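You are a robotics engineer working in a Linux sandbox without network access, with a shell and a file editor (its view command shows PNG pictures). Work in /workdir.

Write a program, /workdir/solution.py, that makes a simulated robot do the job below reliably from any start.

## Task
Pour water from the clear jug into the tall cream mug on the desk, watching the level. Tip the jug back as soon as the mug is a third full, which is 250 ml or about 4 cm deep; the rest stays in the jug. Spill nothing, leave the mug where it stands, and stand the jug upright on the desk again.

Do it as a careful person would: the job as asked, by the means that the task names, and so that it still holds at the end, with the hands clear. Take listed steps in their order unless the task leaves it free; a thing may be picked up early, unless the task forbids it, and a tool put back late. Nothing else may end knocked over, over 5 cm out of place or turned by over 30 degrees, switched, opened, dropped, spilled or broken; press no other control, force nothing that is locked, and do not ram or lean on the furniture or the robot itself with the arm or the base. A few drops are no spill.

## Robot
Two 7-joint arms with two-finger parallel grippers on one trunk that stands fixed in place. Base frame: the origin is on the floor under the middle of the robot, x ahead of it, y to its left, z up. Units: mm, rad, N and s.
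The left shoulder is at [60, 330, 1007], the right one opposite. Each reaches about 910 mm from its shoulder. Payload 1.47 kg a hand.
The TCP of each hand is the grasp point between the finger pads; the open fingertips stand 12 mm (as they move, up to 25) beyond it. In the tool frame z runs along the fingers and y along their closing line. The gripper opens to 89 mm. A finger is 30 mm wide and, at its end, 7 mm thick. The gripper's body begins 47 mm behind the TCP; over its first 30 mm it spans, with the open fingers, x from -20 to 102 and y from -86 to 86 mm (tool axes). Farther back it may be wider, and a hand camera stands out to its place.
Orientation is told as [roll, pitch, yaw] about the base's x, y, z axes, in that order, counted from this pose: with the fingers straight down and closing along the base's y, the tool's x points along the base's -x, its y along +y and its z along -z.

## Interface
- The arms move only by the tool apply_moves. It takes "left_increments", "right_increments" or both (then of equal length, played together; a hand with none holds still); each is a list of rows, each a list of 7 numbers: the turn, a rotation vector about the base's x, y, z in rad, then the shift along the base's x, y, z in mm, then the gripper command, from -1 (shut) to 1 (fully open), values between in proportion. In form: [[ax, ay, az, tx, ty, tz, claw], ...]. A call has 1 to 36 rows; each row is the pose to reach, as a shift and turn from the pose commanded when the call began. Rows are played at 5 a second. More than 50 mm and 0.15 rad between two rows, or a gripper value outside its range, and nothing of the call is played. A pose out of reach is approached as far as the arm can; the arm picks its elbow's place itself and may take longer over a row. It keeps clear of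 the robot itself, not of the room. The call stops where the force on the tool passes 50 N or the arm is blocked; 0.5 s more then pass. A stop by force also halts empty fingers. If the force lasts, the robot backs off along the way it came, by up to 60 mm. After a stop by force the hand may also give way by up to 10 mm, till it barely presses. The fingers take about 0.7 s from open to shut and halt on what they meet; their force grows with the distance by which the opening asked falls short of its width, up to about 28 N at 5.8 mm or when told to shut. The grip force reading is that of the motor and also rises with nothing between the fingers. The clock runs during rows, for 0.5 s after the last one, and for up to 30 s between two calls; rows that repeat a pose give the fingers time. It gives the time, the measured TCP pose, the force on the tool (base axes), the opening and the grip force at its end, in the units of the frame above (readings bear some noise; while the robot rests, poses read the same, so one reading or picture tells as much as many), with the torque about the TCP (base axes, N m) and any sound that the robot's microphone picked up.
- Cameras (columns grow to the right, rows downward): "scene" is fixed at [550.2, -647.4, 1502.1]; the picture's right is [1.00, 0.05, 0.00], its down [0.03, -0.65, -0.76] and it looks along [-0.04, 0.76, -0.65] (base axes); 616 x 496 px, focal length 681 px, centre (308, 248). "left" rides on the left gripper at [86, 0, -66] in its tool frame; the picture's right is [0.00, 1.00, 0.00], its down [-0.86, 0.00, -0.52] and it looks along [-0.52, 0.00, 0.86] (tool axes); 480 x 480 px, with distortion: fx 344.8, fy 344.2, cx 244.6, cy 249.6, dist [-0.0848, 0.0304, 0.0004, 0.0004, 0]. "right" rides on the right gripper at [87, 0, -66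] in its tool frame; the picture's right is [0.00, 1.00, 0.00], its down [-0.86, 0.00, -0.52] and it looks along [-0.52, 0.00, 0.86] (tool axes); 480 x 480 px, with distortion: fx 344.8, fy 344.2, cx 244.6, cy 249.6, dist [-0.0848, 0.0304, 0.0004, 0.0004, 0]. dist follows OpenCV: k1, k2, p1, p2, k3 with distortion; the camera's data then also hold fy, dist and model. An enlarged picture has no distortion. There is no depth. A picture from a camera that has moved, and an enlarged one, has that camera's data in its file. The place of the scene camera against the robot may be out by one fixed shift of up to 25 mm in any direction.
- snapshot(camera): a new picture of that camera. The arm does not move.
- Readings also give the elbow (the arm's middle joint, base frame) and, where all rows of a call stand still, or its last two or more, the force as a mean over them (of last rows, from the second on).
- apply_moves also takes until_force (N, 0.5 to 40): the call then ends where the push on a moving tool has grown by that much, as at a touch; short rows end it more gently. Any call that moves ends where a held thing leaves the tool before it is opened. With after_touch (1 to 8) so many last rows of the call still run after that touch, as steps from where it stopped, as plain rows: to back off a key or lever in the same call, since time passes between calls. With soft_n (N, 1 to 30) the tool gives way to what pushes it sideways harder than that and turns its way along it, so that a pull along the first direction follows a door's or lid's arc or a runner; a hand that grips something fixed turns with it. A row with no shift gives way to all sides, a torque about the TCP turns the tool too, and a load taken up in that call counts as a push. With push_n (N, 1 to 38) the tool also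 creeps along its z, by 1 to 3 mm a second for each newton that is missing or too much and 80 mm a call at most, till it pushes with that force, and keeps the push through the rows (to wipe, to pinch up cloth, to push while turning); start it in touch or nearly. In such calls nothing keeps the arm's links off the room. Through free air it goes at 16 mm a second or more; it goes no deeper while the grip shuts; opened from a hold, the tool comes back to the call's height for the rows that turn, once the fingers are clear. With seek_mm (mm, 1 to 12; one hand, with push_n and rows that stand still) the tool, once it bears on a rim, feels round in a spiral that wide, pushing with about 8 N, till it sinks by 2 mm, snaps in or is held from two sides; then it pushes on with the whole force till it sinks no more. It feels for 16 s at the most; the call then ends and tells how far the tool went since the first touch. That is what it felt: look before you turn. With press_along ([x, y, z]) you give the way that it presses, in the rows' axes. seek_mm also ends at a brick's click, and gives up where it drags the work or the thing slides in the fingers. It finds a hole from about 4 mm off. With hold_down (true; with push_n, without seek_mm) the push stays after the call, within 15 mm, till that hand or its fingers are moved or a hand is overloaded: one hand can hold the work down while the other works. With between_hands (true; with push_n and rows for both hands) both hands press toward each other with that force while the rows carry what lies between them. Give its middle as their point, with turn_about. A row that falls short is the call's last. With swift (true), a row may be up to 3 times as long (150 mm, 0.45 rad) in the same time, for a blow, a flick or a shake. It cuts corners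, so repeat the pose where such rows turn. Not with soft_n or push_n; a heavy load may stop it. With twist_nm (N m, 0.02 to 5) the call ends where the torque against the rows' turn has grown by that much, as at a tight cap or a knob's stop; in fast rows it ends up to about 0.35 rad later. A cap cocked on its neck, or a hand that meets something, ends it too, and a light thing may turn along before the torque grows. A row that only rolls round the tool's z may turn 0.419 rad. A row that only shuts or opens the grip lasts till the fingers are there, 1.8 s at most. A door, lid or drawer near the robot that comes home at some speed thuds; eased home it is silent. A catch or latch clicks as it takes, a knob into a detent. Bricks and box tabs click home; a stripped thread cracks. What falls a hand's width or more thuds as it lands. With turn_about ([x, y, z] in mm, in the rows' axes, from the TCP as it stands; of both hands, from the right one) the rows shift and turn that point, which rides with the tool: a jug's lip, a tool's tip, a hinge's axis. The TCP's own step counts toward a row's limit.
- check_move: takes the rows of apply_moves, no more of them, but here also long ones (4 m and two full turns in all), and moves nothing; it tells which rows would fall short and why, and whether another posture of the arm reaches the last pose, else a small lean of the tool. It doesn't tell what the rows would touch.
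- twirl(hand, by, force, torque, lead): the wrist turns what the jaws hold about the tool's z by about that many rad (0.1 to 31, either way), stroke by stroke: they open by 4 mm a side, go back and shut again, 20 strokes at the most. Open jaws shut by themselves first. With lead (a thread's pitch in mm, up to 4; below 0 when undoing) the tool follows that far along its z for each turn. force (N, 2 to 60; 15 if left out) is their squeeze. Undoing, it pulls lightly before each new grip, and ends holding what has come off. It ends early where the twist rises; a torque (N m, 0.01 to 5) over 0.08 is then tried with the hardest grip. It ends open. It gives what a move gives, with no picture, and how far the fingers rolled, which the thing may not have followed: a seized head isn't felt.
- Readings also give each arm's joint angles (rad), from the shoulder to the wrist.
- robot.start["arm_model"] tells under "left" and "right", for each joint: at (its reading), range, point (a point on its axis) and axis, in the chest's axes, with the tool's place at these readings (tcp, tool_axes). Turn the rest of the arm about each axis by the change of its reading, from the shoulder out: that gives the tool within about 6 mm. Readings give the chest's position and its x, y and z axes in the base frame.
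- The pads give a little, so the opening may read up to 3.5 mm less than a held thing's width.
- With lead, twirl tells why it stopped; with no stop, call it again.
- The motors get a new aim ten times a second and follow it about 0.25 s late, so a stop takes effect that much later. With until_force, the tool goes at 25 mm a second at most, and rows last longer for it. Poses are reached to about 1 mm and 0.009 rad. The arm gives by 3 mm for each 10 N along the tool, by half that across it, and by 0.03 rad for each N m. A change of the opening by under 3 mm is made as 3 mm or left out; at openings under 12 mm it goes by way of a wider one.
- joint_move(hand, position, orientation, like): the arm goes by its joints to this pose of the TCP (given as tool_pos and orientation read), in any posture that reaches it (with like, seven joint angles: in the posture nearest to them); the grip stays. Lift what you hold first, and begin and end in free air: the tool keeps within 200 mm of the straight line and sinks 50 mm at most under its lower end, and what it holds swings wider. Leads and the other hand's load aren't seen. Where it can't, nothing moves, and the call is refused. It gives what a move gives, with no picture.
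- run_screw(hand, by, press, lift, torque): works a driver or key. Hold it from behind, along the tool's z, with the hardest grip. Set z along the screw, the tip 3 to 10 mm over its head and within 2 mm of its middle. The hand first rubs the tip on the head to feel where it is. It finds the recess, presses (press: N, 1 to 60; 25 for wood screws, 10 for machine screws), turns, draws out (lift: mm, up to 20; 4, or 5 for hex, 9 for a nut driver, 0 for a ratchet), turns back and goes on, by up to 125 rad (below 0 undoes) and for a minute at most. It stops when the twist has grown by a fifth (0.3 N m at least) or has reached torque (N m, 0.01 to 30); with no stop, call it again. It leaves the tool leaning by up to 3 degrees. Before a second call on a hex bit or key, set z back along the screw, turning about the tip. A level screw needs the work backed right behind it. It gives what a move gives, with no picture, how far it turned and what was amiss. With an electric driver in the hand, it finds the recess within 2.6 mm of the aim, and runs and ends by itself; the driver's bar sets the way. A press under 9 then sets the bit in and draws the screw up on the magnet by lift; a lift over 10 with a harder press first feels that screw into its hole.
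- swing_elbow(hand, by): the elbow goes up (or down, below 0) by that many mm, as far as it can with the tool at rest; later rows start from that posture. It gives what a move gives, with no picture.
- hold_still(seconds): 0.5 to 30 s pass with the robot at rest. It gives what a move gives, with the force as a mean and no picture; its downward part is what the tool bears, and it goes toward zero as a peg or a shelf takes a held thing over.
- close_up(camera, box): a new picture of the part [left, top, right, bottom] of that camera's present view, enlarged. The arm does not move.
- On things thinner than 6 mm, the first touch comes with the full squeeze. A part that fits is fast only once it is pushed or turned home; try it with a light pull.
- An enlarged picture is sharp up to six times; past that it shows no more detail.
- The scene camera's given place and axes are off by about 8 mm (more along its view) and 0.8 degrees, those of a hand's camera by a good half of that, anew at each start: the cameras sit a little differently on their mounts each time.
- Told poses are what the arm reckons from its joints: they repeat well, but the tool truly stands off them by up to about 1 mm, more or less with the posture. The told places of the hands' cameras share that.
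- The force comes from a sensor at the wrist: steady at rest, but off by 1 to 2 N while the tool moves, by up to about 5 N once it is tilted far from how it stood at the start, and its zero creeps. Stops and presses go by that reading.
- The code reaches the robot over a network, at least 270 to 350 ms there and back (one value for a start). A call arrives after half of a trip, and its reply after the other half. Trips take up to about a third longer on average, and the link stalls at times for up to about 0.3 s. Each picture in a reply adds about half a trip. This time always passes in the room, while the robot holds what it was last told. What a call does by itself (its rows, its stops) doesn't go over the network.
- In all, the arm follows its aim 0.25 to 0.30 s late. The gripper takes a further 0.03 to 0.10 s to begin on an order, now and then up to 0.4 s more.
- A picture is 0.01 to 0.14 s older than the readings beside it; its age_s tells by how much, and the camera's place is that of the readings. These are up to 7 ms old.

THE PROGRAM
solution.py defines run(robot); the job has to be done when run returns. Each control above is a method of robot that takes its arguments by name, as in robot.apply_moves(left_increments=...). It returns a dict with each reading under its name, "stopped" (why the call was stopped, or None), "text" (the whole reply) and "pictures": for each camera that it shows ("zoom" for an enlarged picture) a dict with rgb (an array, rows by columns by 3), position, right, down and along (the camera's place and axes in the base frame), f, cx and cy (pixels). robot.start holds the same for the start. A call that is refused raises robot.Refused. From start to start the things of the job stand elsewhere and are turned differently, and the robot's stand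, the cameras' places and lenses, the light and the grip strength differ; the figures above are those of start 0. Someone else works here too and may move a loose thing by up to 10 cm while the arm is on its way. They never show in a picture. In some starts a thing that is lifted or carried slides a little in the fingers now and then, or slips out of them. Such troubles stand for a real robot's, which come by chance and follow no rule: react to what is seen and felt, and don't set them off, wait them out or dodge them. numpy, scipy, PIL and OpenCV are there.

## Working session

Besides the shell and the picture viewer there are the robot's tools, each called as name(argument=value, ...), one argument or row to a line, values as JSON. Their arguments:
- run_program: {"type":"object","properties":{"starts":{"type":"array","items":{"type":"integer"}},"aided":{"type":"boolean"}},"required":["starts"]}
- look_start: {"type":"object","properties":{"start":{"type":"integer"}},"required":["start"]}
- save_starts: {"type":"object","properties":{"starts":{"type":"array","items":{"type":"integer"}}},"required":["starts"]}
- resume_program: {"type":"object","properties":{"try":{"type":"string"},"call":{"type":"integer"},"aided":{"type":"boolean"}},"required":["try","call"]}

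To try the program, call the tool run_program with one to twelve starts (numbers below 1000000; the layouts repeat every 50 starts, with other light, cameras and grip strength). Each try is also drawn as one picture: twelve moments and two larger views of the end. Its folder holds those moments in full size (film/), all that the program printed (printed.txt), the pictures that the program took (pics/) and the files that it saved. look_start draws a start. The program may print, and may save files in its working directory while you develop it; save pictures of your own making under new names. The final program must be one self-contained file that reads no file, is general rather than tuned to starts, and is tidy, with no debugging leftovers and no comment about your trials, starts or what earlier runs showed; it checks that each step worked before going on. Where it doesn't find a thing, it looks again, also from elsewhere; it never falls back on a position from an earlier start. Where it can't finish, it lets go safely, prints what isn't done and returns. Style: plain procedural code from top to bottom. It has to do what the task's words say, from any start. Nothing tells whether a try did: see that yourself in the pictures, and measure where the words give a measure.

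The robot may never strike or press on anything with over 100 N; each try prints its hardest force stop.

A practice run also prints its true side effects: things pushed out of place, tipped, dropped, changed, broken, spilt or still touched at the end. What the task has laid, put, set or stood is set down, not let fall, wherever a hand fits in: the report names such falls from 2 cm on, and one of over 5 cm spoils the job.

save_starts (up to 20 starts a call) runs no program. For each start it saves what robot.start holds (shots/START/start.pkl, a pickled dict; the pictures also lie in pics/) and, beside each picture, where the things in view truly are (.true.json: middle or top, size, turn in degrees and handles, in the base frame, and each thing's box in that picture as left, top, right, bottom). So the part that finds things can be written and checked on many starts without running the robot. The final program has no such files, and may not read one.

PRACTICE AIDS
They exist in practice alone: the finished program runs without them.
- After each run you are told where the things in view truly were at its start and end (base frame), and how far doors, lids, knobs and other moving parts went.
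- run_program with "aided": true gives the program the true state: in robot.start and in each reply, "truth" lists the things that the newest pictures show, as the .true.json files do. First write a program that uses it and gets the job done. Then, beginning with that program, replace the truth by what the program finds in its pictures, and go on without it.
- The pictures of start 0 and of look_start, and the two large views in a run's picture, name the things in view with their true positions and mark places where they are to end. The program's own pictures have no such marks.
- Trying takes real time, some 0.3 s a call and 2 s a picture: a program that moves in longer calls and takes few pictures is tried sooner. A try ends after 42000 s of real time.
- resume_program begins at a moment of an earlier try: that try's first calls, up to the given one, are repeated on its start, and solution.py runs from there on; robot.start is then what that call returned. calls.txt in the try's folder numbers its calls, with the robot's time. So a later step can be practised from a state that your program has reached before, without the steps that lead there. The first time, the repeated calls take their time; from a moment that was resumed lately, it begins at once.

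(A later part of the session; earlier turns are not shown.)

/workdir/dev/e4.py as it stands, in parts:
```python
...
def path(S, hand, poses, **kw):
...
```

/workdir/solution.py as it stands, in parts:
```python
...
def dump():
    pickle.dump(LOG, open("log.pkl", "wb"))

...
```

View /workdir/pics/m.png

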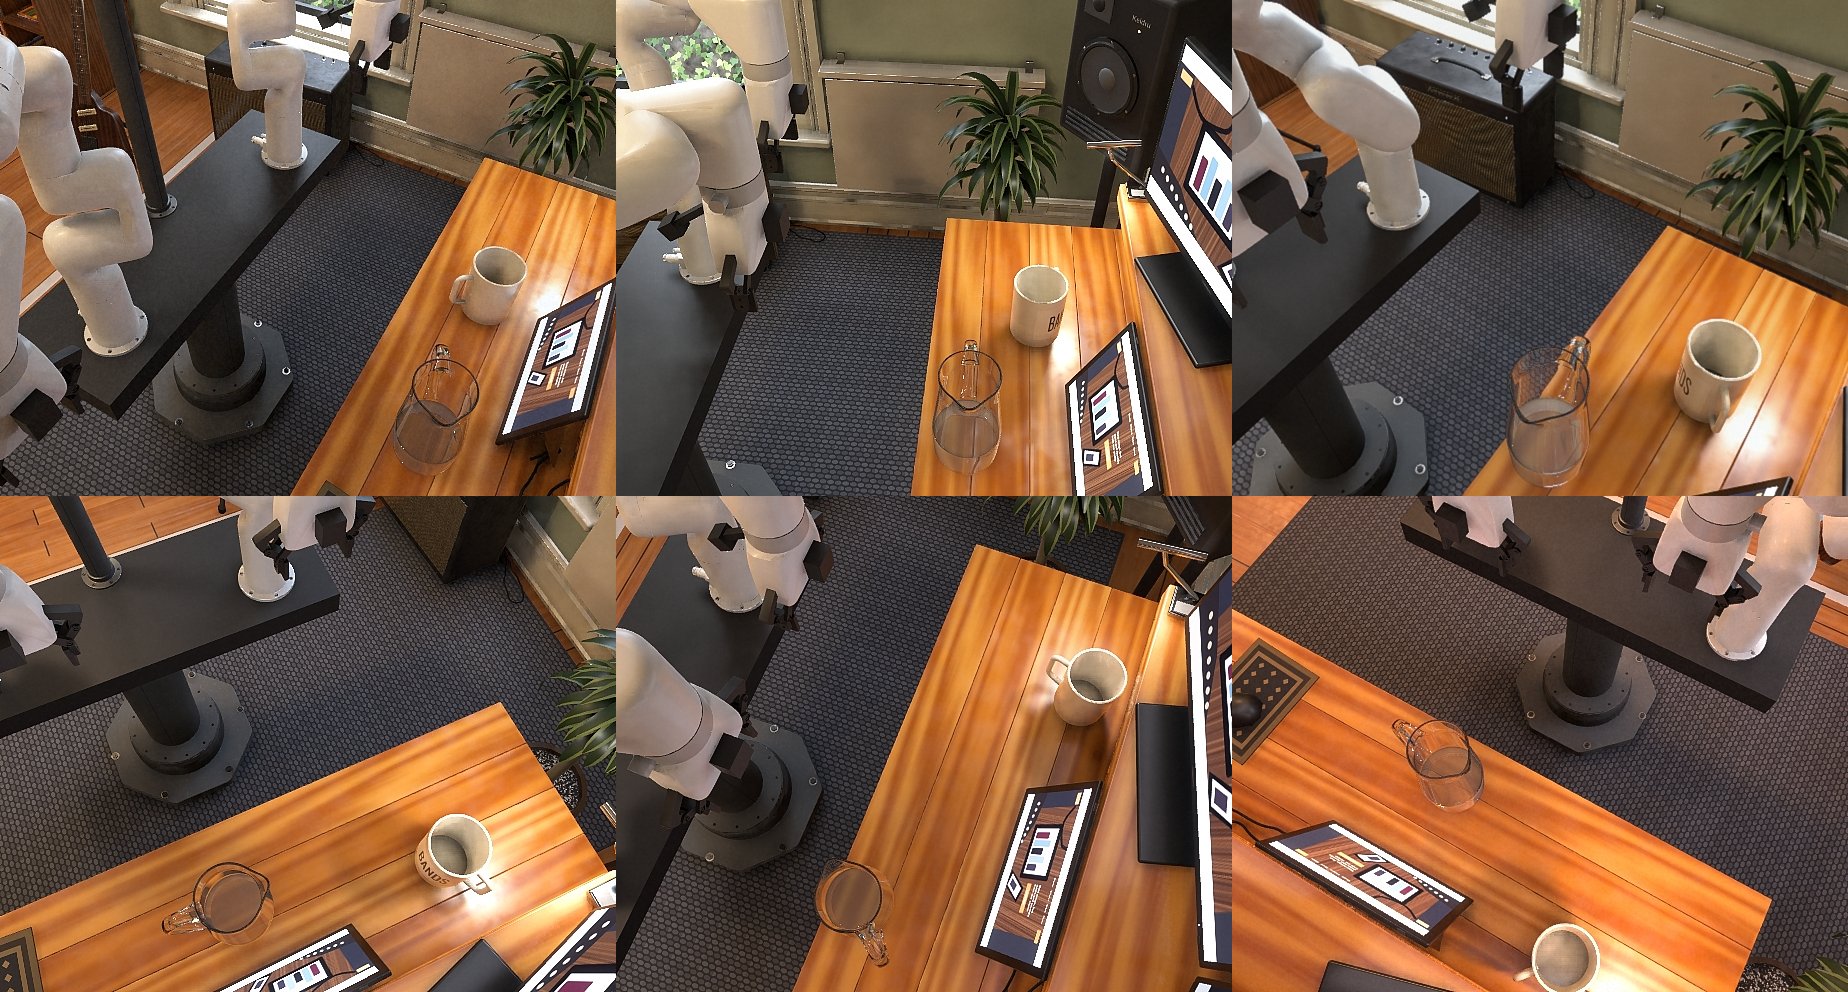

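```bash
mkdir -p /workdir/dev && cd /workdir && cat > dev/main.py <<'E'
"""Pours 250 ml of water from the clear jug into the cream mug and stands the jug up again.

One hand takes the jug from the side, with a finger through its handle; the camera of the other
hand watches the level in the mug. Upright, the full jug is too much of a lever for that grip, so
it is first rolled onto the edge of its foot and carried tilted. Where the handle points the wrong
way, the jug is turned beforehand with a pinch on its rim.

Units: mm, rad, N, ml. A pose is (place, axes). The jug's frame has its origin in the middle of
the foot, x toward the handle and z up. A stand is (place, yaw) of the upright jug.
"""
import warnings

import cv2
import numpy as np
from scipy.optimize import least_squares
from scipy.spatial.transform import Rotation

X, Y, Z = np.eye(3)
DEG = np.pi / 180

# The robot
HANDS = ("left", "right")
OTHER = {"left": "right", "right": "left"}
SIDE = {"left": 1, "right": -1}
SHOULDER = {hand: np.array([60.0, 330.0 * SIDE[hand], 1007.0]) for hand in HANDS}
FINGERS_DOWN = np.diag([-1.0, 1.0, -1.0])
CAMERA_AT = np.array([86.0, 0.0, -66.0])
CAMERA_AXES = Rotation.from_euler("zy", [90 * DEG, -31.1 * DEG]).as_matrix()
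ELBOW_UP = [0.0, 0.4, 0.0, 1.5, 0.0, 1.0, 0.0]
WRIST_REACH = 615.0
OPEN, HALF_OPEN, SHUT = 1.0, 0.0, -1.0
HAND_BALLS = np.array([[0, 0, -10, 40], [0, 35, -75, 48], [0, -35, -75, 48], [86, 0, -66, 35],
                       [0, 0, -140, 60], [0, 0, -200, 60], [-40, 0, -260, 80]], float)

# The desk: its height, and what stands on it as (y from, y to, z from, z to, distance behind the front edge)
DESK = 740.0
DESK_AREA = (np.array([720.0, 40.0]), (260.0, 520.0))
SURVEY_AT = {"left": np.array([690.0, 200.0, 850.0]), "right": np.array([660.0, -150.0, 850.0])}
FURNITURE = ((-900, 900, 740, 1320, 390),   # shelf and screens
             (-300, 190, 740, 790, 280),    # tablet, leaning back
             (-300, 190, 790, 840, 303),
             (-300, 190, 840, 890, 326),
             (-300, 190, 890, 945, 348),
             (375, 560, 950, 1085, 290))    # lamp
MOUSE_MAT_Y = -335.0

# The jug and the mug
RIM_HEIGHT = {"jug": 209.0, "mug": 135.0}
HANDLE = np.array([105.5, 0.0, 128.0])
LIP = np.array([-61.0, 0.0, 210.0])
FOOT_EDGE = np.array([-54.0, 0.0, 4.0])
JUG_BALLS = np.array([[0, 0, 25, 60], [0, 0, 70, 60], [0, 0, 125, 55], [0, 0, 180, 55],
                      [-45, 0, 200, 20], [85, 0, 160, 30], [85, 0, 100, 30]], float)
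MUG_REACH = 93.0
MUG_BORE = 46.0
ML_PER_MM = np.pi * MUG_BORE ** 2 / 1000
ML_PER_N = 1000 / 9.81
WANTED = 250.0
CARRY_TILT, READY_TILT, LAST_TILT = 48 * DEG, 54 * DEG, 100 * DEG
CARRY_LIFT = 165.0

AROUND = np.arange(0, 360, 4) * DEG


class Trouble(Exception):
    """A step has not worked."""


# ---------------------------------------------------------------- geometry

def unit(vector):
    return vector / np.linalg.norm(vector)


def turn(axis, angle):
    return Rotation.from_rotvec(axis * angle).as_matrix()


def spoke(angle):
    """Level unit vectors that point along these angles."""
    return np.stack([np.cos(angle), np.sin(angle), np.zeros_like(angle)], -1)


def bearing(vector):
    return np.arctan2(vector[1], vector[0])


def wrapped(angle):
    return (angle + np.pi) % (2 * np.pi) - np.pi


def apart(a, b):
    return np.linalg.norm((a - b)[:2])


def shifted(pose, by):
    return pose[0] + by, pose[1]


def turn_between(a, b):
    return Rotation.from_matrix(b[1] @ a[1].T).as_rotvec()


def between(a, b, share):
    return a[0] + share * (b[0] - a[0]), turn(turn_between(a, b), share) @ a[1]


def eased(count):
    """Shares of a way that begins and ends gently."""
    return (1 - np.cos(np.arange(1, count + 1) * np.pi / count)) / 2


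# ---------------------------------------------------------------- moving

def measured_pose(reply, hand):
    axes = Rotation.from_euler("xyz", reply[hand + "_orientation"]).as_matrix() @ FINGERS_DOWN
    return np.array(reply[hand + "_tool_pos"], float), axes


def rows_for(s, hand, poses):
    aim = s["aim"][hand]
    rows = [np.r_[turn_between(aim, pose), pose[0] - aim[0], s["grip"][hand]].tolist() for pose in poses]
    return {hand + "_increments": rows}


def play(s, hand, poses, **options):
    """Plays the poses as rows. Tells whether the hand went all the way."""
    for first in range(0, len(poses), 36):
        part = poses[first:first + 36]
        reply = s["reply"] = s["robot"].apply_moves(**rows_for(s, hand, part), **options)
        if reply["stopped"] or "out of reach" in reply["text"]:
            s["aim"][hand] = measured_pose(reply, hand)
            return False
        s["aim"][hand] = part[-1]
    return True


def try_move(s, hand, pose, step=45.0, turn_step=0.13, **options):
    """Goes straight to the pose, by at most step and turn_step a row."""
    aim = s["aim"][hand]
    rows = max(np.linalg.norm(pose[0] - aim[0]) / step, np.linalg.norm(turn_between(aim, pose)) / turn_step)
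    shares = eased(int(rows * np.pi / 2) + 1)
    return play(s, hand, [between(aim, pose, share) for share in shares], **options)


def move(s, hand, pose, step=45.0, turn_step=0.13):
    if not try_move(s, hand, pose, step, turn_step):
        raise Trouble(f"the {hand} hand did not get through ({s['reply']['stopped'] or 'out of reach'})")


def set_grip(s, hand, grip):
    """Opens or shuts the fingers and gives their opening."""
    s["grip"][hand] = grip
    play(s, hand, [s["aim"][hand]] * 5)
    return s["reply"][hand + "_grip_width"]


def downward_force(s, hand, seconds=0.6):
    s["reply"] = s["robot"].hold_still(seconds=seconds)
    return -s["reply"][hand + "_ft_force"][2]


def in_reach(s, hand, poses):
    return "every row is in reach" in s["robot"].check_move(**rows_for(s, hand, poses))["text"]


def wrist_distance(hand, pose):
    """How far the wrist joint has to be from the shoulder for this pose."""
    place, axes = pose
    outward = Z + spoke(bearing(place - SHOULDER[hand]))
    across = unit(outward - axes[:, 2] * (outward @ axes[:, 2]))
    return np.linalg.norm(place - 247 * axes[:, 2] - 76 * across - SHOULDER[hand])


def look_pose(hand, target, distance, elevation, roll=0.0):
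    """The pose from which the hand's camera looks down at the target, from the side of its own shoulder."""
    back = spoke(bearing(SHOULDER[hand] - target))
    along = -np.cos(elevation) * back - np.sin(elevation) * Z
    down = turn(along, roll) @ unit(back - along * (back @ along))
    axes = np.column_stack([np.cross(down, along), down, along]) @ CAMERA_AXES.T
    return target - distance * along - axes @ CAMERA_AT, axes


def survey_pose(hand):
    return look_pose(hand, SURVEY_AT[hand], 560, 78 * DEG)


def park(s, hand):
    s["grip"][hand] = OPEN
    move(s, hand, survey_pose(hand))


def raise_arms(s):
    """Brings both arms from wherever they start into the survey pose, elbows up."""
    waiting = list(HANDS)
    for hand in HANDS * 2:
        if hand in waiting:
            place, axes = survey_pose(hand)
            with warnings.catch_warnings():
                warnings.simplefilter("ignore")
                angles = Rotation.from_matrix(axes @ FINGERS_DOWN).as_euler("xyz")
            try:
                s["reply"] = s["robot"].joint_move(hand=hand, position=place.tolist(),
                                                   orientation=angles.tolist(), like=ELBOW_UP)
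            except s["robot"].Refused:
                continue
            s["aim"][hand] = measured_pose(s["reply"], hand)
            waiting.remove(hand)
    for hand in waiting:
        park(s, hand)


# ---------------------------------------------------------------- pictures

def project(pic, points):
    rays = points - pic["position"]
    depth = np.maximum(rays @ pic["along"], 1.0)
    x, y = rays @ pic["right"] / depth, rays @ pic["down"] / depth
    k1, k2 = pic["dist"][:2] if "dist" in pic else (0.0, 0.0)
    off_axis = np.minimum(x * x + y * y, 1.5)
    gain = 1 + k1 * off_axis + k2 * off_axis ** 2
    return np.stack([pic["cx"] + pic["f"] * gain * x, pic["cy"] + pic.get("fy", pic["f"]) * gain * y], -1)


def sample(pic, layer, points):
    """The layer's values where the picture shows these points; NaN outside it."""
    return cv2.remap(layer, project(pic, points).astype(np.float32), None, cv2.INTER_LINEAR, borderValue=np.nan)


def log_channel(pic, channel):
    return np.log(pic["rgb"][..., channel].astype(np.float32) + 25)


def camera_axes(pic):
    return np.column_stack([pic["right"], pic["down"], pic["along"]])


def take_picture(s, camera, around=None, radius=None):
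    """A whole picture, or a close-up of the ball around a point, with the camera's place corrected."""
    if around is None:
        pic = s["robot"].snapshot(camera=camera)["pictures"][camera]
    else:
        lens = s["robot"].start["pictures"][camera]
        place, axes = s["aim"][camera]
        x, y, depth = (around - place - axes @ CAMERA_AT) @ axes @ CAMERA_AXES
        size = lens["rgb"].shape[0]
        half = np.clip(lens["f"] * radius / depth, size / 12, size / 2)
        middle = np.clip(np.array([lens["cx"], lens["cy"]]) + lens["f"] * np.array([x, y]) / depth, half, size - half)
        box = np.r_[middle - half, middle + half].round().astype(int).tolist()
        pic = s["robot"].close_up(camera=camera, box=box)["pictures"]["zoom"]
    return dict(pic, position=pic["position"] + camera_axes(pic) @ s["camera_error"][camera])


def rim_radius(thing, angle):
    """The rim's middle line; the jug's has its spout at 180 degrees."""
    if thing == "mug":
        return np.full(np.shape(angle), 49.3)
    return 48.5 + 12.5 * np.exp(-(wrapped(angle - np.pi) / 0.328) ** 2)


def rim_layer(pic, thing):
    return log_channel(pic, 0 if thing == "jug" else 2)


def rim_contrast(thing, across, blur):
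    """How much a line looks like the rim: the jug's is a dark stroke, the mug's a bright band.

    across(offset) gives the picture's values so many mm outside the line.
    """
    if thing == "jug":
        contrast = np.minimum(across(-2 - blur), across(2 + blur)) - (across(-0.6) + across(0.6)) / 2
    else:
        contrast = across(2 - blur) - across(2 + blur) + across(blur - 2) - across(-2 - blur)
    return np.nan_to_num(contrast)


def rim_candidates(pic, thing, middle, axes, extent):
    """The places within extent of middle, in the plane of axes, that are most clearly ringed by a rim."""
    step, border = 1.5, 40
    us, vs = (np.arange(-half - border * step, half + border * step, step) for half in extent)
    grid = middle + us[:, None, None] * axes[:, 0] + vs[None, :, None] * axes[:, 1]
    pixels_a_step = pic["f"] * step / np.linalg.norm(middle - pic["position"])
    flat = sample(pic, cv2.GaussianBlur(rim_layer(pic, thing), (0, 0), 0.4 * pixels_a_step), grid)
    score = np.zeros((len(us) - 2 * border, len(vs) - 2 * border), np.float32)

    def ring_part(way, radius):
        def across(offset):
            i, j = np.rint(border + way[:2] * (radius + offset) / step).astype(int)
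            return flat[i:i + score.shape[0], j:j + score.shape[1]]
        return rim_contrast(thing, across, 2.2)

    for way in spoke(AROUND[::2]):
        score += np.clip(np.max([ring_part(way, radius) for radius in (47.5, 49.0, 50.5)], 0), 0, 0.5)
    places = []
    for _ in range(4):
        i, j = np.unravel_index(score.argmax(), score.shape)
        places.append(grid[i + border, j + border])
        score[max(i - 8, 0):i + 9, max(j - 8, 0):j + 9] = 0
    return places


def fit_rim(pic, thing, middle, axes, scale=1.0):
    """Fits the outline in the plane of axes. "seen" is the share of it that the picture bears out."""
    layer = rim_layer(pic, thing)
    blur = np.clip(1.3 * np.linalg.norm(middle - pic["position"]) / pic["f"], 0.8, 2.2)
    radius = rim_radius(thing, AROUND)
    slope = (rim_radius(thing, AROUND + 0.01) - rim_radius(thing, AROUND - 0.01)) / 0.02
    cos, sin = np.cos(AROUND), np.sin(AROUND)
    effect = np.column_stack([cos + sin * slope / radius, sin - cos * slope / radius, -slope, radius])
    for reach in (5.0, 3.0, 2.0):
        offsets = np.arange(-reach, reach + 0.01, 0.25)
        ways = (spoke(AROUND) @ axes.T)[:, None]
        radii = (scale * radius[:, None] + offsets)[..., None]
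        contrast = rim_contrast(thing, lambda offset: sample(pic, layer, middle + ways * (radii + offset)), blur)
        miss, weight = offsets[contrast.argmax(1)], np.clip(contrast.max(1) / 0.3, 0, 1)
        change = least_squares(lambda c: np.r_[weight * (effect @ c - miss), c * [0.02, 0.02, 2, 8]],
                               np.zeros(4), loss="cauchy", f_scale=0.7).x
        middle, axes, scale = middle + axes[:, :2] @ change[:2], axes @ turn(Z, change[2]), scale + change[3]
    return {"middle": middle, "axes": axes, "scale": scale, "pic": pic,
            "by_size": pic["position"] + (middle - pic["position"]) / scale,
            "seen": np.mean(weight * (np.abs(effect @ change - miss) < 1.0))}


def fit_spout(rim):
    """Turns a fitted jug rim so that its spout lies where the dark line leaves the circle."""
    layer = rim_layer(rim["pic"], "jug")
    sector = np.arange(164, 197, 4) * DEG
    ways = spoke(AROUND[:, None] + sector) @ rim["axes"].T

    def support(radius):
        def contrast(shift):
            radii = (rim["scale"] * radius + shift)[:, None]
            return rim_contrast("jug", lambda offset: sample(rim["pic"], layer, rim["middle"] + ways * (radii + offset)), 2.0)
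        return np.clip(np.max([contrast(shift) for shift in (-1, 0, 1)], 0), 0, 0.5).sum(1)

    score = support(rim_radius("jug", sector)) - support(rim_radius("jug", 0 * sector))
    return fit_rim(rim["pic"], "jug", rim["middle"], rim["axes"] @ turn(Z, AROUND[score.argmax()]), rim["scale"])


def find_rim(pic, thing, middle, extent, axes=np.eye(3)):
    """The thing's rim within extent of middle, or None."""
    rims = [fit_rim(pic, thing, place, axes) for place in rim_candidates(pic, thing, middle, axes, extent)]
    if thing == "jug":
        rims = [fit_spout(rim) for rim in rims]
    rim = max(rims, key=lambda rim: rim["seen"])
    return rim if rim["seen"] > (0.45 if thing == "jug" else 0.55) and abs(rim["scale"] - 1) < 0.1 else None


def find_on_desk(pic, thing):
    middle, extent = DESK_AREA
    return find_rim(pic, thing, np.r_[middle, DESK + RIM_HEIGHT[thing]], extent)


def find_desk_edge(pic):
    """The x at which the orange desk top begins, or None."""
    xs, ys = np.arange(380.0, 720.0), np.arange(-330.0, 430.0, 4)
    grid = np.stack(np.meshgrid(xs, ys, [DESK], indexing="ij"), -1)[:, :, 0]
    warmth = sample(pic, log_channel(pic, 0) - log_channel(pic, 2), grid)
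    steps = np.nan_to_num(warmth[8:] - warmth[:-8])
    strength = np.convolve(np.clip(steps, 0, 0.5).mean(1), np.ones(5) / 5, "same")
    return xs[strength.argmax() + 4] if strength.max() > 0.1 else None


def far_wall(rim, layer):
    """Heights over the mug's foot, and the layer's values there on the inner wall that faces the camera."""
    pic = dict(rim["pic"], position=rim["pic"]["position"] + rim["middle"] - rim["by_size"])
    heights = np.arange(-10.0, 90.0, 0.25)
    ways = spoke(bearing(rim["middle"] - pic["position"]) + np.arange(-30, 31) * DEG)
    wall = rim["middle"] + MUG_BORE * ways + (heights - RIM_HEIGHT["mug"])[:, None, None] * Z
    return heights, np.median(sample(pic, layer, wall), 1)


def step_in(heights, values, low, high):
    """The height between low and high where the values rise most, and by how much."""
    kernel = np.r_[np.ones(8), 0, -np.ones(8)] / 8
    rise = np.nan_to_num(np.convolve(values, kernel, "same")) * ((heights > low) & (heights < high))
    return heights[rise.argmax()], rise.max()


def floor_height(rim):
    """The height of the dark line at which the empty mug's floor meets its wall."""
    heights, values = far_wall(rim, log_channel(rim["pic"], 1))
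    height, rise = step_in(heights, values, 2, 13)
    return height if rise > 0.03 else 7.5


def volume_seen(s, rim, about):
    """The ml in the mug by the line where grey water meets the cream wall, looked for near about; or None."""
    expected = s["floor"] + about / ML_PER_MM
    heights, values = far_wall(rim, log_channel(rim["pic"], 0) - log_channel(rim["pic"], 2))
    height, rise = step_in(heights, values, expected - 12, expected + 12)
    return (height - s["floor"]) * ML_PER_MM if about > 40 and rise > 0.04 else None


# ---------------------------------------------------------------- finding things

def rim_at(s, thing):
    return s[thing]["middle"]


def stand_of(rim):
    return rim["middle"] - RIM_HEIGHT["jug"] * Z, bearing(rim["axes"][:, 0])


def sight(s, hand, thing):
    """The thing's rim in a close-up of the place where it was last seen, or None."""
    return find_rim(take_picture(s, hand, rim_at(s, thing), 95), thing, rim_at(s, thing), (30, 30))


def search(s, thing, hands):
    """Looks for the thing all over the desk, from one place after another."""
    for shift in (0 * X, -130 * Y, 130 * Y, -90 * X):
        for hand in hands:
            move(s, hand, look_pose(hand, SURVEY_AT[hand] + SIDE[hand] * shift * [SIDE[hand], 1, 1], 560, 78 * DEG))
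            rim = find_on_desk(take_picture(s, hand), thing)
            park(s, hand)
            if rim:
                return rim
        rim = find_on_desk(take_picture(s, "scene"), thing)
        if rim:
            return rim
    raise Trouble(f"the {thing} is not to be seen standing on the desk")


def view_of(s, hand, thing, distance, elevation):
    """A look pose for the thing, from farther back where the arm is too short."""
    poses = [look_pose(hand, rim_at(s, thing), distance + more, elevation - less * DEG)
             for more, less in ((0, 0), (50, 0), (100, 1), (150, 2), (200, 3), (250, 8), (300, 14))]
    return next((pose for pose in poses if wrist_distance(hand, pose) < WRIST_REACH), poses[-1])


def locate(s, hand, thing, distance, elevation, free_hands):
    """Takes a close look at the thing, following it if it has gone elsewhere. The hand stays there."""
    for _ in range(4):
        move(s, hand, view_of(s, hand, thing, distance, elevation))
        rim = sight(s, hand, thing)
        if rim:
            s[thing] = rim
            return rim
        rim = find_on_desk(take_picture(s, hand), thing)
        if not rim:
            park(s, hand)
        s[thing] = rim or search(s, thing, free_hands)
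    raise Trouble(f"no clear view of the {thing}")


def calibrate(s, hand, thing):
    """Finds how far the camera sits off its told place, from three differently rolled views of a rim."""
    for _ in range(3):
        rims = [locate(s, hand, thing, 340, 70 * DEG, HANDS)]
        for roll in (-35 * DEG, 35 * DEG):
            if try_move(s, hand, look_pose(hand, rim_at(s, thing), 340, 68 * DEG, roll)):
                rims.append(sight(s, hand, thing))
        if len(rims) < 3 or not all(rims):
            continue
        system = np.vstack([np.hstack([-camera_axes(rim["pic"]), np.eye(3)[:, :2]]) for rim in rims])
        seen = np.concatenate([rim["by_size"] - rim_at(s, thing)[2] * Z for rim in rims])
        answer = np.linalg.lstsq(system, seen, rcond=None)[0]
        if np.abs(system @ answer - seen).max() < 3.0:
            s["camera_error"][hand] = s["camera_error"][hand] + answer[:3]
            s[thing] = dict(rims[0], middle=np.r_[answer[3:], rim_at(s, thing)[2]])
            break
    park(s, hand)


def survey(s):
    raise_arms(s)
    pics = {hand: take_picture(s, hand) for hand in HANDS}
    edges = [edge for edge in map(find_desk_edge, pics.values()) if edge]
    s["edge"] = np.mean(edges) if edges else find_desk_edge(take_picture(s, "scene"))
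    if not s["edge"]:
        raise Trouble("the desk's front edge is not to be seen")
    for hand, thing in (("right", "jug"), ("left", "mug")):
        s[thing] = find_on_desk(pics[hand], thing) or find_on_desk(pics[OTHER[hand]], thing) or search(s, thing, HANDS)
    calibrate(s, "left", "mug")
    calibrate(s, "right", "jug")


def look_again(s, thing):
    hand = min(HANDS, key=lambda hand: apart(rim_at(s, thing), SHOULDER[hand]))
    locate(s, hand, thing, 360, 70 * DEG, HANDS)
    park(s, hand)


def jug_is_at(rim, stand):
    return rim and apart(stand_of(rim)[0], stand[0]) < 7 and abs(wrapped(stand_of(rim)[1] - stand[1])) < 7 * DEG


# ---------------------------------------------------------------- planning

def tipped(stand, tilt):
    """The jug's pose when it is rolled from its stand onto the foot's edge under the spout."""
    upright = turn(Z, stand[1])
    axes = upright @ turn(Y, -tilt)
    return stand[0] + upright @ (FOOT_EDGE - FOOT_EDGE[2] * tilt * X) - axes @ FOOT_EDGE, axes


def pouring(s, yaw, tilt):
    """The jug's pose with its lip a little above the mug's mouth; higher while the tilt is small."""
    axes = turn(Z, yaw) @ turn(Y, -tilt)
    lip = rim_at(s, "mug") + 12 * spoke(yaw) + (20 + 1.5 * max(0, 68 - tilt / DEG)) * Z
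    return lip - axes @ LIP, axes


def over_mug(s, yaw):
    place, axes = pouring(s, yaw, CARRY_TILT)
    return np.r_[place[:2], DESK + CARRY_LIFT + 42], axes


def on_handle(hand, jug, slid=np.zeros(3)):
    """The hand's pose on the handle of a jug in this pose."""
    forward = -SIDE[hand] * Y
    grip = turn(Y, 8 * DEG) @ turn(X, SIDE[hand] * 10 * DEG) @ np.column_stack([Z, np.cross(forward, Z), forward])
    return jug[0] + jug[1] @ (HANDLE - slid), jug[1] @ grip


def beside_handle(hand, stand):
    pose = on_handle(hand, tipped(stand, 0))
    return shifted(pose, -70 * pose[1][:, 2])


def placed(balls, pose):
    return np.column_stack([pose[0] + balls[:, :3] @ pose[1].T, balls[:, 3]])


def room_to_furniture(s, balls):
    x, y, z, radius = balls.T
    gaps = [np.linalg.norm([np.maximum(s["edge"] + behind - x, 0), y - np.clip(y, y0, y1), z - np.clip(z, z0, z1)], axis=0)
            for y0, y1, z0, z1, behind in FURNITURE]
    return np.min(gaps - radius)


def room_to_mug(s, balls):
    offset = balls[:, :3] - rim_at(s, "mug")
    beside = np.maximum(np.hypot(offset[:, 0], offset[:, 1]) - MUG_REACH, 0)
    return np.min(np.hypot(beside, np.maximum(offset[:, 2], 0)) - balls[:, 3])


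def handle_yaw(hand, place, inward):
    """The jug's yaw at which the hand comes at it from its shoulder, turned inward by so much."""
    return bearing(place - SHOULDER[hand]) + SIDE[hand] * (90 * DEG - inward)


def pour_poses(s, hand, yaw):
    jugs = [over_mug(s, yaw)] + [pouring(s, yaw, tilt) for tilt in (READY_TILT, 75 * DEG, LAST_TILT)]
    return jugs, [on_handle(hand, jug) for jug in jugs]


def choose_pour(s, hand):
    """The jug's yaw for pouring with this hand, or None."""
    options = []
    for inward in np.arange(-50, 31, 5) * DEG:
        yaw = handle_yaw(hand, rim_at(s, "mug"), inward)
        jugs, hands = pour_poses(s, hand, yaw)
        balls = np.vstack([placed(JUG_BALLS, jug) for jug in jugs] + [placed(HAND_BALLS, pose) for pose in hands])
        room = room_to_furniture(s, balls)
        stretch = max(wrist_distance(hand, pose) for pose in hands)
        if room > 0 and stretch < WRIST_REACH:
            options.append((abs(inward) / DEG + 2 * max(0, 30 - room) + 0.3 * max(0, stretch - 560), yaw, hands))
    options.sort(key=lambda option: option[0])
    return next((yaw for _, yaw, hands in options[:4] if in_reach(s, hand, hands)), None)


def stand_poses(hand, stand):
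    jugs = [tipped(stand, tilt) for tilt in (0, CARRY_TILT / 2, CARRY_TILT)]
    jugs.append(shifted(jugs[-1], CARRY_LIFT * Z))
    beside = beside_handle(hand, stand)
    return jugs, [shifted(beside, 200 * Z), beside] + [on_handle(hand, jug) for jug in jugs]


def stand_suits(s, hand, stand, spare):
    """Whether the hand can take and tip the jug on this stand, with so many mm to spare."""
    place, yaw = stand
    inward = SIDE[hand] * wrapped(handle_yaw(hand, place, 0) - yaw)
    foot_edge = place + FOOT_EDGE[0] * spoke(yaw)
    if not -35 * DEG < inward < 50 * DEG or foot_edge[0] < s["edge"] + 25 + spare or foot_edge[1] < MOUSE_MAT_Y + spare:
        return False
    jugs, hands = stand_poses(hand, stand)
    balls = np.vstack([placed(JUG_BALLS, jug) for jug in jugs] + [placed(HAND_BALLS, pose) for pose in hands])
    distances = [wrist_distance(hand, pose) for pose in hands]
    return (min(room_to_mug(s, balls), room_to_furniture(s, balls)) > 5 + spare
            and 310 + spare < min(distances) and max(distances) < WRIST_REACH - spare)


def stands_for(s, hand, near):
    """Roomy stands for this hand, right of the mug, the nearest first."""
    places = [np.array([s["edge"] + behind, y, DESK]) for behind in (95, 120, 145, 170)
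              for y in np.arange(MOUSE_MAT_Y + 75, rim_at(s, "mug")[1] - 150, 25)]
    for place in sorted(places, key=lambda place: apart(place, near)):
        for inward in (10 * DEG, -10 * DEG, 30 * DEG):
            stand = place, handle_yaw(hand, place, inward)
            if stand_suits(s, hand, stand, 15) and in_reach(s, hand, stand_poses(hand, stand)[1]):
                yield stand


def choose_hand(s):
    """The hand that is to pour, and the stand that the jug has to be brought to first, if any."""
    present = stand_of(s["jug"])
    hands = [hand for hand in HANDS if choose_pour(s, hand) is not None]
    for hand in hands:
        if stand_suits(s, hand, present, 0) and in_reach(s, hand, stand_poses(hand, present)[1]):
            return hand, None
    options = [(hand, next(stands_for(s, hand, present[0]), None)) for hand in hands]
    options = [(hand, stand) for hand, stand in options if stand]
    if not options:
        raise Trouble("neither hand can pour into the mug where it stands")
    return min(options, key=lambda option: apart(option[1][0], present[0])
               + 20 * abs(wrapped(option[1][1] - present[1])) + (100 if option[0] == "left" else 0))


# ---------------------------------------------------------------- turning the jug by its rim

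def on_rim(stand, pinch):
    """The hand's pose for a pinch: its angle from the handle, the side its camera is on, and its lean."""
    angle, side, lean = pinch
    outward = spoke(stand[1] + angle)
    axes = np.column_stack([side * np.cross(outward, Z), -side * outward, -Z]) @ turn(Y, lean)
    return stand[0] + 47.5 * outward + (194 if lean else 184) * Z, axes


def fingers_down(hand, place):
    """The pose with the fingers down and the wrist in the middle of its turn."""
    ahead = spoke(bearing(place - SHOULDER[hand]))
    return place, np.column_stack([ahead, np.cross(-Z, ahead), -Z])


def way_of_jug(s, start, goal):
    """Stands from start to goal, which first lead away from the mug if the handle could sweep it."""
    away = (start[0] - rim_at(s, "mug")) * [1, 1, 0]
    clear = start[0] + max(0, MUG_REACH + 130 - np.linalg.norm(away)) * unit(away)
    by = wrapped(goal[1] - start[1])
    return [start] + [(clear + share * (goal[0] - clear), start[1] + share * by) for share in (0, 0.25, 0.5, 0.75, 1)]


def choose_pinch(s, way):
    """The hand and its poses that take the jug along the way, or None."""
    options = []
    for hand in HANDS:
        for pinch in [(angle * DEG, side, lean * DEG) for angle in (-115, -90, -65, 65, 90, 115)
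                      for side in (1, -1) for lean in (0, 30)]:
            poses = [on_rim(stand, pinch) for stand in way]
            ends = [shifted(poses[0], 110 * Z), shifted(poses[-1], 110 * Z)]
            twist = np.abs(np.unwrap([wrapped(bearing(axes[:, 0]) - bearing(place - SHOULDER[hand]))
                                      for place, axes in poses])).max()
            stretch = max(wrist_distance(hand, pose) for pose in poses + ends)
            room = room_to_furniture(s, np.vstack([placed(HAND_BALLS, pose) for pose in poses]))
            if twist < (60 if pinch[2] else 150) * DEG and stretch < WRIST_REACH + 10 and room > 10:
                cost = 0.3 * twist / DEG + max(0, stretch - 560) + 200 * pinch[2] + 0.3 * abs(abs(pinch[0]) / DEG - 90)
                options.append((cost, hand, [ends[0]] + poses + [ends[1]]))
    options.sort(key=lambda option: option[0])
    return next(((hand, poses) for _, hand, poses in options[:6]
                 if in_reach(s, hand, [fingers_down(hand, poses[0][0])] + poses)), None)


def lower_until_standing(s, hand, empty):
    """Lowers the hand until the desk bears what it holds."""
    for _ in range(20):
        load = downward_force(s, hand) - empty
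        if load < 2.0:
            return
        try_move(s, hand, shifted(s["aim"][hand], -np.clip(0.45 * load, 2, 5) * Z), 2.5)


def shift_jug(s, goal):
    """Carries the jug by its rim, just clear of the desk, to the goal or as far toward it as one pinch goes."""
    start = stand_of(s["jug"])
    nearest = min(HANDS, key=lambda hand: apart(start[0], SHOULDER[hand]))
    nearer = np.r_[s["edge"] + 95, start[0][1] + np.clip(SHOULDER[nearest][1] - start[0][1], -40, 40), DESK]
    halfway = (start[0] + goal[0]) / 2
    for target in (goal, (halfway, goal[1]), (goal[0], start[1]), (halfway, start[1]), (nearer, start[1])):
        useful = target is goal or apart(target[0], start[0]) > 20 or abs(wrapped(target[1] - start[1])) > 20 * DEG
        choice = useful and choose_pinch(s, way_of_jug(s, start, target))
        if choice:
            break
    else:
        raise Trouble("the jug's rim is out of reach")
    hand, (above, pinch, *way, _) = choice

    s["grip"][hand] = HALF_OPEN
    move(s, hand, fingers_down(hand, above[0] + 20 * Z))
    move(s, hand, above)
    rim = find_rim(take_picture(s, hand), "jug", rim_at(s, "jug"), (15, 15))
    if jug_is_at(rim, start):
        move(s, hand, shifted(pinch, 45 * Z))
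        if try_move(s, hand, pinch, 8, until_force=4):
            empty = downward_force(s, hand)
            s["holding"] = hand, empty
            if 2 < set_grip(s, hand, SHUT) < 14:
                carry_by_rim(s, hand, [shifted(pose, 18 * Z) for pose in [pinch] + way], empty)
            lower_until_standing(s, hand, empty)
            set_grip(s, hand, HALF_OPEN)
            s["holding"] = None
            s["jug"] = dict(s["jug"], middle=rim_at(s, "jug") + (jug_under(s["aim"][hand], pinch, start) - start[0]))
        move(s, hand, (np.r_[s["aim"][hand][0][:2], above[0][2]], s["aim"][hand][1]))
    move(s, hand, fingers_down(hand, s["aim"][hand][0] + 20 * Z))
    park(s, hand)


def jug_under(pose, pinch, start):
    place = pose[0] + pose[1] @ pinch[1].T @ (start[0] - pinch[0])
    return np.r_[place[:2], DESK]


def carry_by_rim(s, hand, poses, empty):
    """Goes through the poses for as long as the jug's whole weight hangs in the fingers."""
    for number, pose in enumerate(poses):
        arrived = try_move(s, hand, pose, 16 if number else 5, 0.11)
        if not arrived or downward_force(s, hand) - empty < 6:
            return


# ---------------------------------------------------------------- the jug by its handle

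def take_handle(s, hand):
    """Shuts the fingers on the handle. Tells whether it is held; if not, the hand has gone back."""
    stand, watcher = stand_of(s["jug"]), OTHER[hand]
    above, beside, grasp = stand_poses(hand, stand)[1][:3]
    s["grip"][hand] = HALF_OPEN
    move(s, hand, above)
    move(s, hand, shifted(beside, 130 * Z))
    if try_move(s, hand, beside, 8, until_force=5):
        locate(s, watcher, "mug", 560, 60 * DEG, [watcher])
        move(s, watcher, view_of(s, watcher, "jug", 480, 60 * DEG))
        unmoved = jug_is_at(sight(s, watcher, "jug"), stand) and stand_suits(s, hand, stand, -4)
        if unmoved and try_move(s, hand, grasp, 8, until_force=4):
            s["empty"] = downward_force(s, hand)
            if 11 < set_grip(s, hand, SHUT) < 22:
                park(s, watcher)
                return True
            set_grip(s, hand, HALF_OPEN)
        park(s, watcher)
        move(s, hand, beside, 15)
    move(s, hand, above)
    park(s, hand)
    return False


def check_hold(s, hand):
    if s["reply"][hand + "_grip_width"] < 10:
        raise Trouble("the jug has slipped out of the fingers")


def lift_jug(s, hand, stand):
    """Rolls the jug onto its foot's edge and lifts it."""
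    if not play(s, hand, [on_handle(hand, tipped(stand, share * CARRY_TILT)) for share in eased(30)]):
        raise Trouble("the jug did not tip")
    check_hold(s, hand)
    move(s, hand, shifted(s["aim"][hand], 25 * Z), 8)
    if downward_force(s, hand) - s["empty"] < 6:
        raise Trouble("the jug did not come off the desk")
    move(s, hand, shifted(s["aim"][hand], (CARRY_LIFT - 25) * Z), 25)
    check_hold(s, hand)


def carry(s, hand, jug):
    """Carries the jug to this pose at the same tilt, turning it about the upright."""
    move(s, hand, on_handle(hand, jug), 25, 0.07)
    check_hold(s, hand)


def slide_in_hand(s, hand, jug):
    """How far the jug's rim is off this pose, in the jug's frame; None if it is not seen."""
    middle = jug[0] + jug[1] @ (RIM_HEIGHT["jug"] * Z)
    rim = find_rim(take_picture(s, OTHER[hand], middle, 100), "jug", middle, (30, 30), jug[1])
    if rim:
        tip = rim["by_size"] + rim["axes"] @ (LIP * [1, 1, 0])
        return (tip - middle) @ jug[1] - LIP * [1, 1, 0]
    return None


def tilt_to(s, hand, yaw, start, end, slid, rows):
    poses = [on_handle(hand, pouring(s, yaw, start + share * (end - start)), slid) for share in eased(rows)]
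    if not play(s, hand, poses):
        raise Trouble("the jug could not be tilted")
    check_hold(s, hand)


def watch_level(s, watcher, about):
    """Looks into the mug. Gives whether it is still under the spout, and the volume seen or None."""
    rim = sight(s, watcher, "mug")
    if not rim or apart(rim["middle"], rim_at(s, "mug")) > 8:
        return False, None
    return True, volume_seen(s, rim, about)


def pour(s, hand, yaw, slid):
    """Tilts the jug step by step until the level is reached or the mug has gone, and tips it back.

    The weight that the hand loses tells where to look for the level, and bridges pictures without one.
    """
    tilt, gauge, flow = READY_TILT, None, 0.0
    while tilt < LAST_TILT:
        missing = WANTED - s["volume"]
        step = 2.0 if flow < 1.5 else np.clip(missing / 80, 0.35, 1.2)
        tilt_to(s, hand, yaw, tilt, tilt + step * DEG, slid, 2)
        tilt += step * DEG
        before, then = s["volume"], s["reply"]["time"]
        load = ML_PER_N * downward_force(s, hand, 0.5)
        gauge = s["volume"] + load if gauge is None else gauge
        in_place, seen = watch_level(s, OTHER[hand], gauge - load)
        if seen is not None:
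            gauge += 0.5 * (seen - (gauge - load))
        s["volume"] = gauge - load
        flow = max(0.0, (s["volume"] - before) / 2.5) if s["volume"] > 25 else 0.0
        print("pour %.1f t %.1f load %.0f seen %s vol %.0f flow %.1f M %s" % (tilt / DEG, then, load, seen and round(seen), s["volume"], flow, s["reply"][hand + "_moment"]))
        if not in_place or s["volume"] + 1.5 * flow > WANTED:
            break
    tilt_to(s, hand, yaw, tilt, tilt - 10 * DEG, slid, 3)
    tilt_to(s, hand, yaw, tilt - 10 * DEG, READY_TILT, slid, 8)
    load = ML_PER_N * downward_force(s, hand, 2.0)
    in_place, seen = watch_level(s, OTHER[hand], gauge - load)
    s["volume"] = gauge - load if seen is None else seen
    print("after load %.0f seen %s" % (load, seen))


def fill_mug(s, hand):
    """Brings the lifted jug over the mug and pours, following the mug for as long as this hand can."""
    watcher = OTHER[hand]
    for _ in range(4):
        yaw = choose_pour(s, hand)
        if yaw is None:
            return
        expected = rim_at(s, "mug")
        carry(s, hand, over_mug(s, yaw))
        rim = locate(s, watcher, "mug", 360, 60 * DEG, [watcher])
        if apart(rim["middle"], expected) < 15:
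            if s["floor"] is None:
                s["floor"] = floor_height(rim)
            ready = pouring(s, yaw, READY_TILT)
            slid = slide_in_hand(s, hand, over_mug(s, yaw)) if False else None
            carry(s, hand, ready)
            slid = slide_in_hand(s, hand, ready)
            print("floor", s["floor"], "slid", slid, "load", ML_PER_N * downward_force(s, hand, 2.0))
            if slid is None:
                slid = np.zeros(3)
            move(s, hand, on_handle(hand, ready, slid), 8)
            pour(s, hand, yaw, slid)
            carry(s, hand, over_mug(s, yaw))
        park(s, watcher)
        if s["volume"] > WANTED - 20:
            return


def stand_jug(s, hand, stand):
    """Puts the tilted jug down on its foot's edge and rolls it upright, feeling how much the desk bears."""
    tilt = 40 * DEG
    carry(s, hand, shifted(tipped(stand, CARRY_TILT), CARRY_LIFT * Z))
    move(s, hand, on_handle(hand, shifted(tipped(stand, tilt), 25 * Z)), 22, 0.05)
    weight = downward_force(s, hand) - s["empty"]
    lowest = on_handle(hand, shifted(tipped(stand, tilt), -25 * Z))
    if try_move(s, hand, lowest, 2.5, until_force=4):
        raise Trouble("the desk was not felt under the jug")
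    high = s["aim"][hand][0][2] - on_handle(hand, tipped(stand, tilt))[0][2]
    while tilt > -15 * DEG:
        load = downward_force(s, hand, 0.5) - s["empty"]
        print("down %.0f high %.1f load %.1f of %.1f" % (tilt / DEG, high, load, weight), s["reply"][hand + "_moment"])
        if tilt < 1 * DEG and load < 1.5:
            break
        if tilt > 10 * DEG:
            high += np.clip(0.35 * (0.4 * weight - load), -3, 3)
        tilt -= (7 if tilt > 10 * DEG else 2.5) * DEG
        move(s, hand, on_handle(hand, shifted(tipped(stand, tilt), high * Z)), 10, 0.05)


def let_go_of_handle(s, hand):
    set_grip(s, hand, HALF_OPEN)
    place, axes = s["aim"][hand]
    move(s, hand, (place - 70 * axes[:, 2], axes), 15)
    move(s, hand, shifted(s["aim"][hand], 200 * Z))
    park(s, hand)


# ---------------------------------------------------------------- the job

def run(robot):
    s = {"robot": robot, "reply": robot.start, "volume": 0.0, "floor": None, "holding": None,
         "aim": {hand: measured_pose(robot.start, hand) for hand in HANDS},
         "grip": {hand: OPEN for hand in HANDS},
         "camera_error": {camera: np.zeros(3) for camera in HANDS + ("scene",)}}
    survey(s)
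    for _ in range(8):
        hand, goal = choose_hand(s)
        print("plan", hand, goal)
        if goal:
            shift_jug(s, goal)
        elif take_handle(s, hand):
            stand = stand_of(s["jug"])
            lift_jug(s, hand, stand)
            fill_mug(s, hand)
            stand_jug(s, hand, stand)
            let_go_of_handle(s, hand)
        look_again(s, "jug")
        look_again(s, "mug")
        if s["volume"] > WANTED - 20:
            break
    print("volume", s["volume"], volume_seen(s, s["mug"], s["volume"]))
E
cat > dev/wrap.py <<'E'


# ---- development wrapper
import pickle, traceback
np.set_printoptions(precision=1, suppress=True, linewidth=200)
_LOG = []
_TRUTH = {}
_STAGE = ["start"]
class _Proxy:
    def __init__(self, robot): self._r = robot; self.start = robot.start; self.Refused = robot.Refused
    def __getattr__(self, name):
        def call(**kw):
            r = getattr(self._r, name)(**kw)
            for t in r.get("truth", []): _TRUTH[t["name"]] = t
            if name != "check_move": _LOG.append(("%03d_%s" % (len(_LOG), _STAGE[-1]), r))
            if r.get("stopped") or (name != "check_move" and "out of reach" in r["text"]):
                print("   !", _STAGE[-1], r.get("stopped"), [l[:150] for l in r["text"].split("\n") if "reach" in l])
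            for l in r["text"].split("\n"):
                if l.startswith("sound") or "heard" in l: print("   ~", _STAGE[-1], l[:120])
            return r
        return call
def _err(s):
    out = ""
    if "water jug" in _TRUTH and "jug" in s:
        t = _TRUTH["water jug"]; a = t["yaw"] * DEG
        if t["tilt"] < 3: out += " jug err %s %.1f" % ((rim_at(s, "jug") - t["centre"] + 26.5 * spoke(a))[:2], wrapped(stand_of(s["jug"])[1] - a) / DEG)
        else: out += " jug tilt %d" % t["tilt"]
    if "mug" in _TRUTH and "mug" in s:
        t = _TRUTH["mug"]; out += " mug err %s" % (rim_at(s, "mug") - t["centre"] + 20 * spoke(t["yaw"] * DEG))[:2]
    return out
def _traced(name):
    f = globals()[name]
    def g(s, *a):
        _STAGE.append(name)
        try: r = f(s, *a)
        finally: _STAGE.pop()
        extra = " edge %.0f cam %s %s" % (s["edge"], s["camera_error"]["left"], s["camera_error"]["right"]) if name == "survey" else ""
        print("%.0f" % s["reply"]["time"], name, r if isinstance(r, bool) else "", _err(s) + extra)
        return r
    globals()[name] = g
for _n in ("survey", "search", "shift_jug", "take_handle", "lift_jug", "pour", "fill_mug", "stand_jug", "let_go_of_handle", "look_again"): _traced(_n)
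_run = run
def run(robot):
    try: _run(_Proxy(robot))
    except Exception: print(traceback.format_exc()[-900:])
    pickle.dump(_LOG, open("log.pkl", "wb"))
E
cat > dev/mk.sh <<'E'
cd /workdir && cat dev/main.py dev/wrap.py > solution.py
E
python3 - <<'E'
import sys; sys.path.insert(0,'dev')
from main import *
from util import load
import glob,time
np.set_printoptions(precision=3,suppress=True)
print(CAMERA_AXES)
s={'mug':{'middle':np.array([0,0,875.])},'edge':522}
for d,devs in ((700,(45,60)),(780,(15,30)),(860,(0,15)),(900,(-15,0))):
    s['mug']['middle']=np.r_[SHOULDER['right'][:2],875]+d*spoke(25*DEG)
    print(d,[[round(wrist_distance('right',p)) for p in pour_poses(s,'right',handle_yaw('right',rim_at(s,'mug'),dev*DEG))[1]] for dev in devs])
for run in sorted(glob.glob('runs/010_*')):
    L=dict(load(run)); T={t['name']:t for t in L['start']['truth']}
    j=T['water jug']; a=np.radians(j['yaw']); o=np.array(j['centre'])-26.5*spoke(a)
    pl,pr,ps=L['survey_left']['pictures']['left'],L['survey_right']['pictures']['right'],L['start']['pictures']['scene']
    t=time.time(); r=find_on_desk(pr,'jug'); t=time.time()-t; r2=find_on_desk(ps,'jug'); m=find_on_desk(ps,'mug')
    print(run,find_desk_edge(pl),find_desk_edge(pr),find_desk_edge(ps),(r['middle']-o)[:2],round(wrapped(stand_of(r)[1]-a)/DEG,1),round(t,1),r2 and ((r2['middle']-o)[:2],round(r2['seen'],2)),m and round(m['seen'],2))
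E
```

```text
[[ 0.    -0.856 -0.517]
 [ 1.     0.     0.   ]
 [ 0.    -0.517  0.856]]
700 [[661, 648, 605, 542], [726, 712, 663, 592]]
780 [[608, 601, 580, 554], [670, 660, 627, 581]]
860 [[629, 626, 620, 617], [684, 678, 658, 634]]
900 [[622, 622, 630, 649], [667, 665, 659, 657]]
runs/010_start1 586.0 590.0 594.0 [ 4.852 -7.162] -0.6 0.2 (array([10.109, -1.557]), np.float32(0.86)) 0.97
runs/010_start10 541.0 533.0 535.0 [-0.654 10.323] -2.0 0.2 (array([-4.04 ,  2.188]), np.float32(0.51)) 1.0
runs/010_start13 537.0 544.0 543.0 [6.315 0.456] -0.9 0.2 (array([ 3.749, 16.234]), np.float32(0.64)) 0.8
runs/010_start18 538.0 535.0 527.0 [0.865 3.305] -0.7 0.2 (array([-9.594, 16.25 ]), np.float32(0.64)) 0.94
runs/010_start21 490.0 479.0 478.0 [-2.636 -1.55 ] -1.1 0.2 (array([ -2.955, -11.761]), np.float32(0.63)) 0.98
runs/010_start22 487.0 485.0 505.0 [3.283 0.28 ] -13.6 0.2 (array([ 22.299, -10.3  ]), np.float32(0.57)) 0.98
runs/010_start5 534.0 531.0 526.0 [-1.196 -6.472] -1.2 0.2 (array([ -8.673, -20.983]), np.float32(0.55)) 0.99
runs/010_start9 528.0 532.0 550.0 [-0.152  1.108] -0.5 0.2 (array([15.835,  5.182]), np.float32(0.46)) 0.99
```

```bash
cd /workdir && python3 - <<'E'
s=open('dev/main.py').read()
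s=s.replace("1320, 390)","1320, 377)").replace("790, 280)","790, 267)").replace("840, 303)","840, 290)").replace("890, 326)","890, 313)").replace("945, 348)","945, 335)").replace("1085, 290)","1085, 277)")
s=s.replace("(95, 120, 145, 170)","(85, 110, 135, 160)").replace('s["edge"] + 25 + spare','s["edge"] + 15 + spare').replace('s["edge"] + 95','s["edge"] + 85')
s=s.replace('''            slid = slide_in_hand(s, hand, over_mug(s, yaw)) if False else None\n''','')
open('dev/main.py','w').write(s)
E
sh dev/mk.sh
```

```text
(no output)
```

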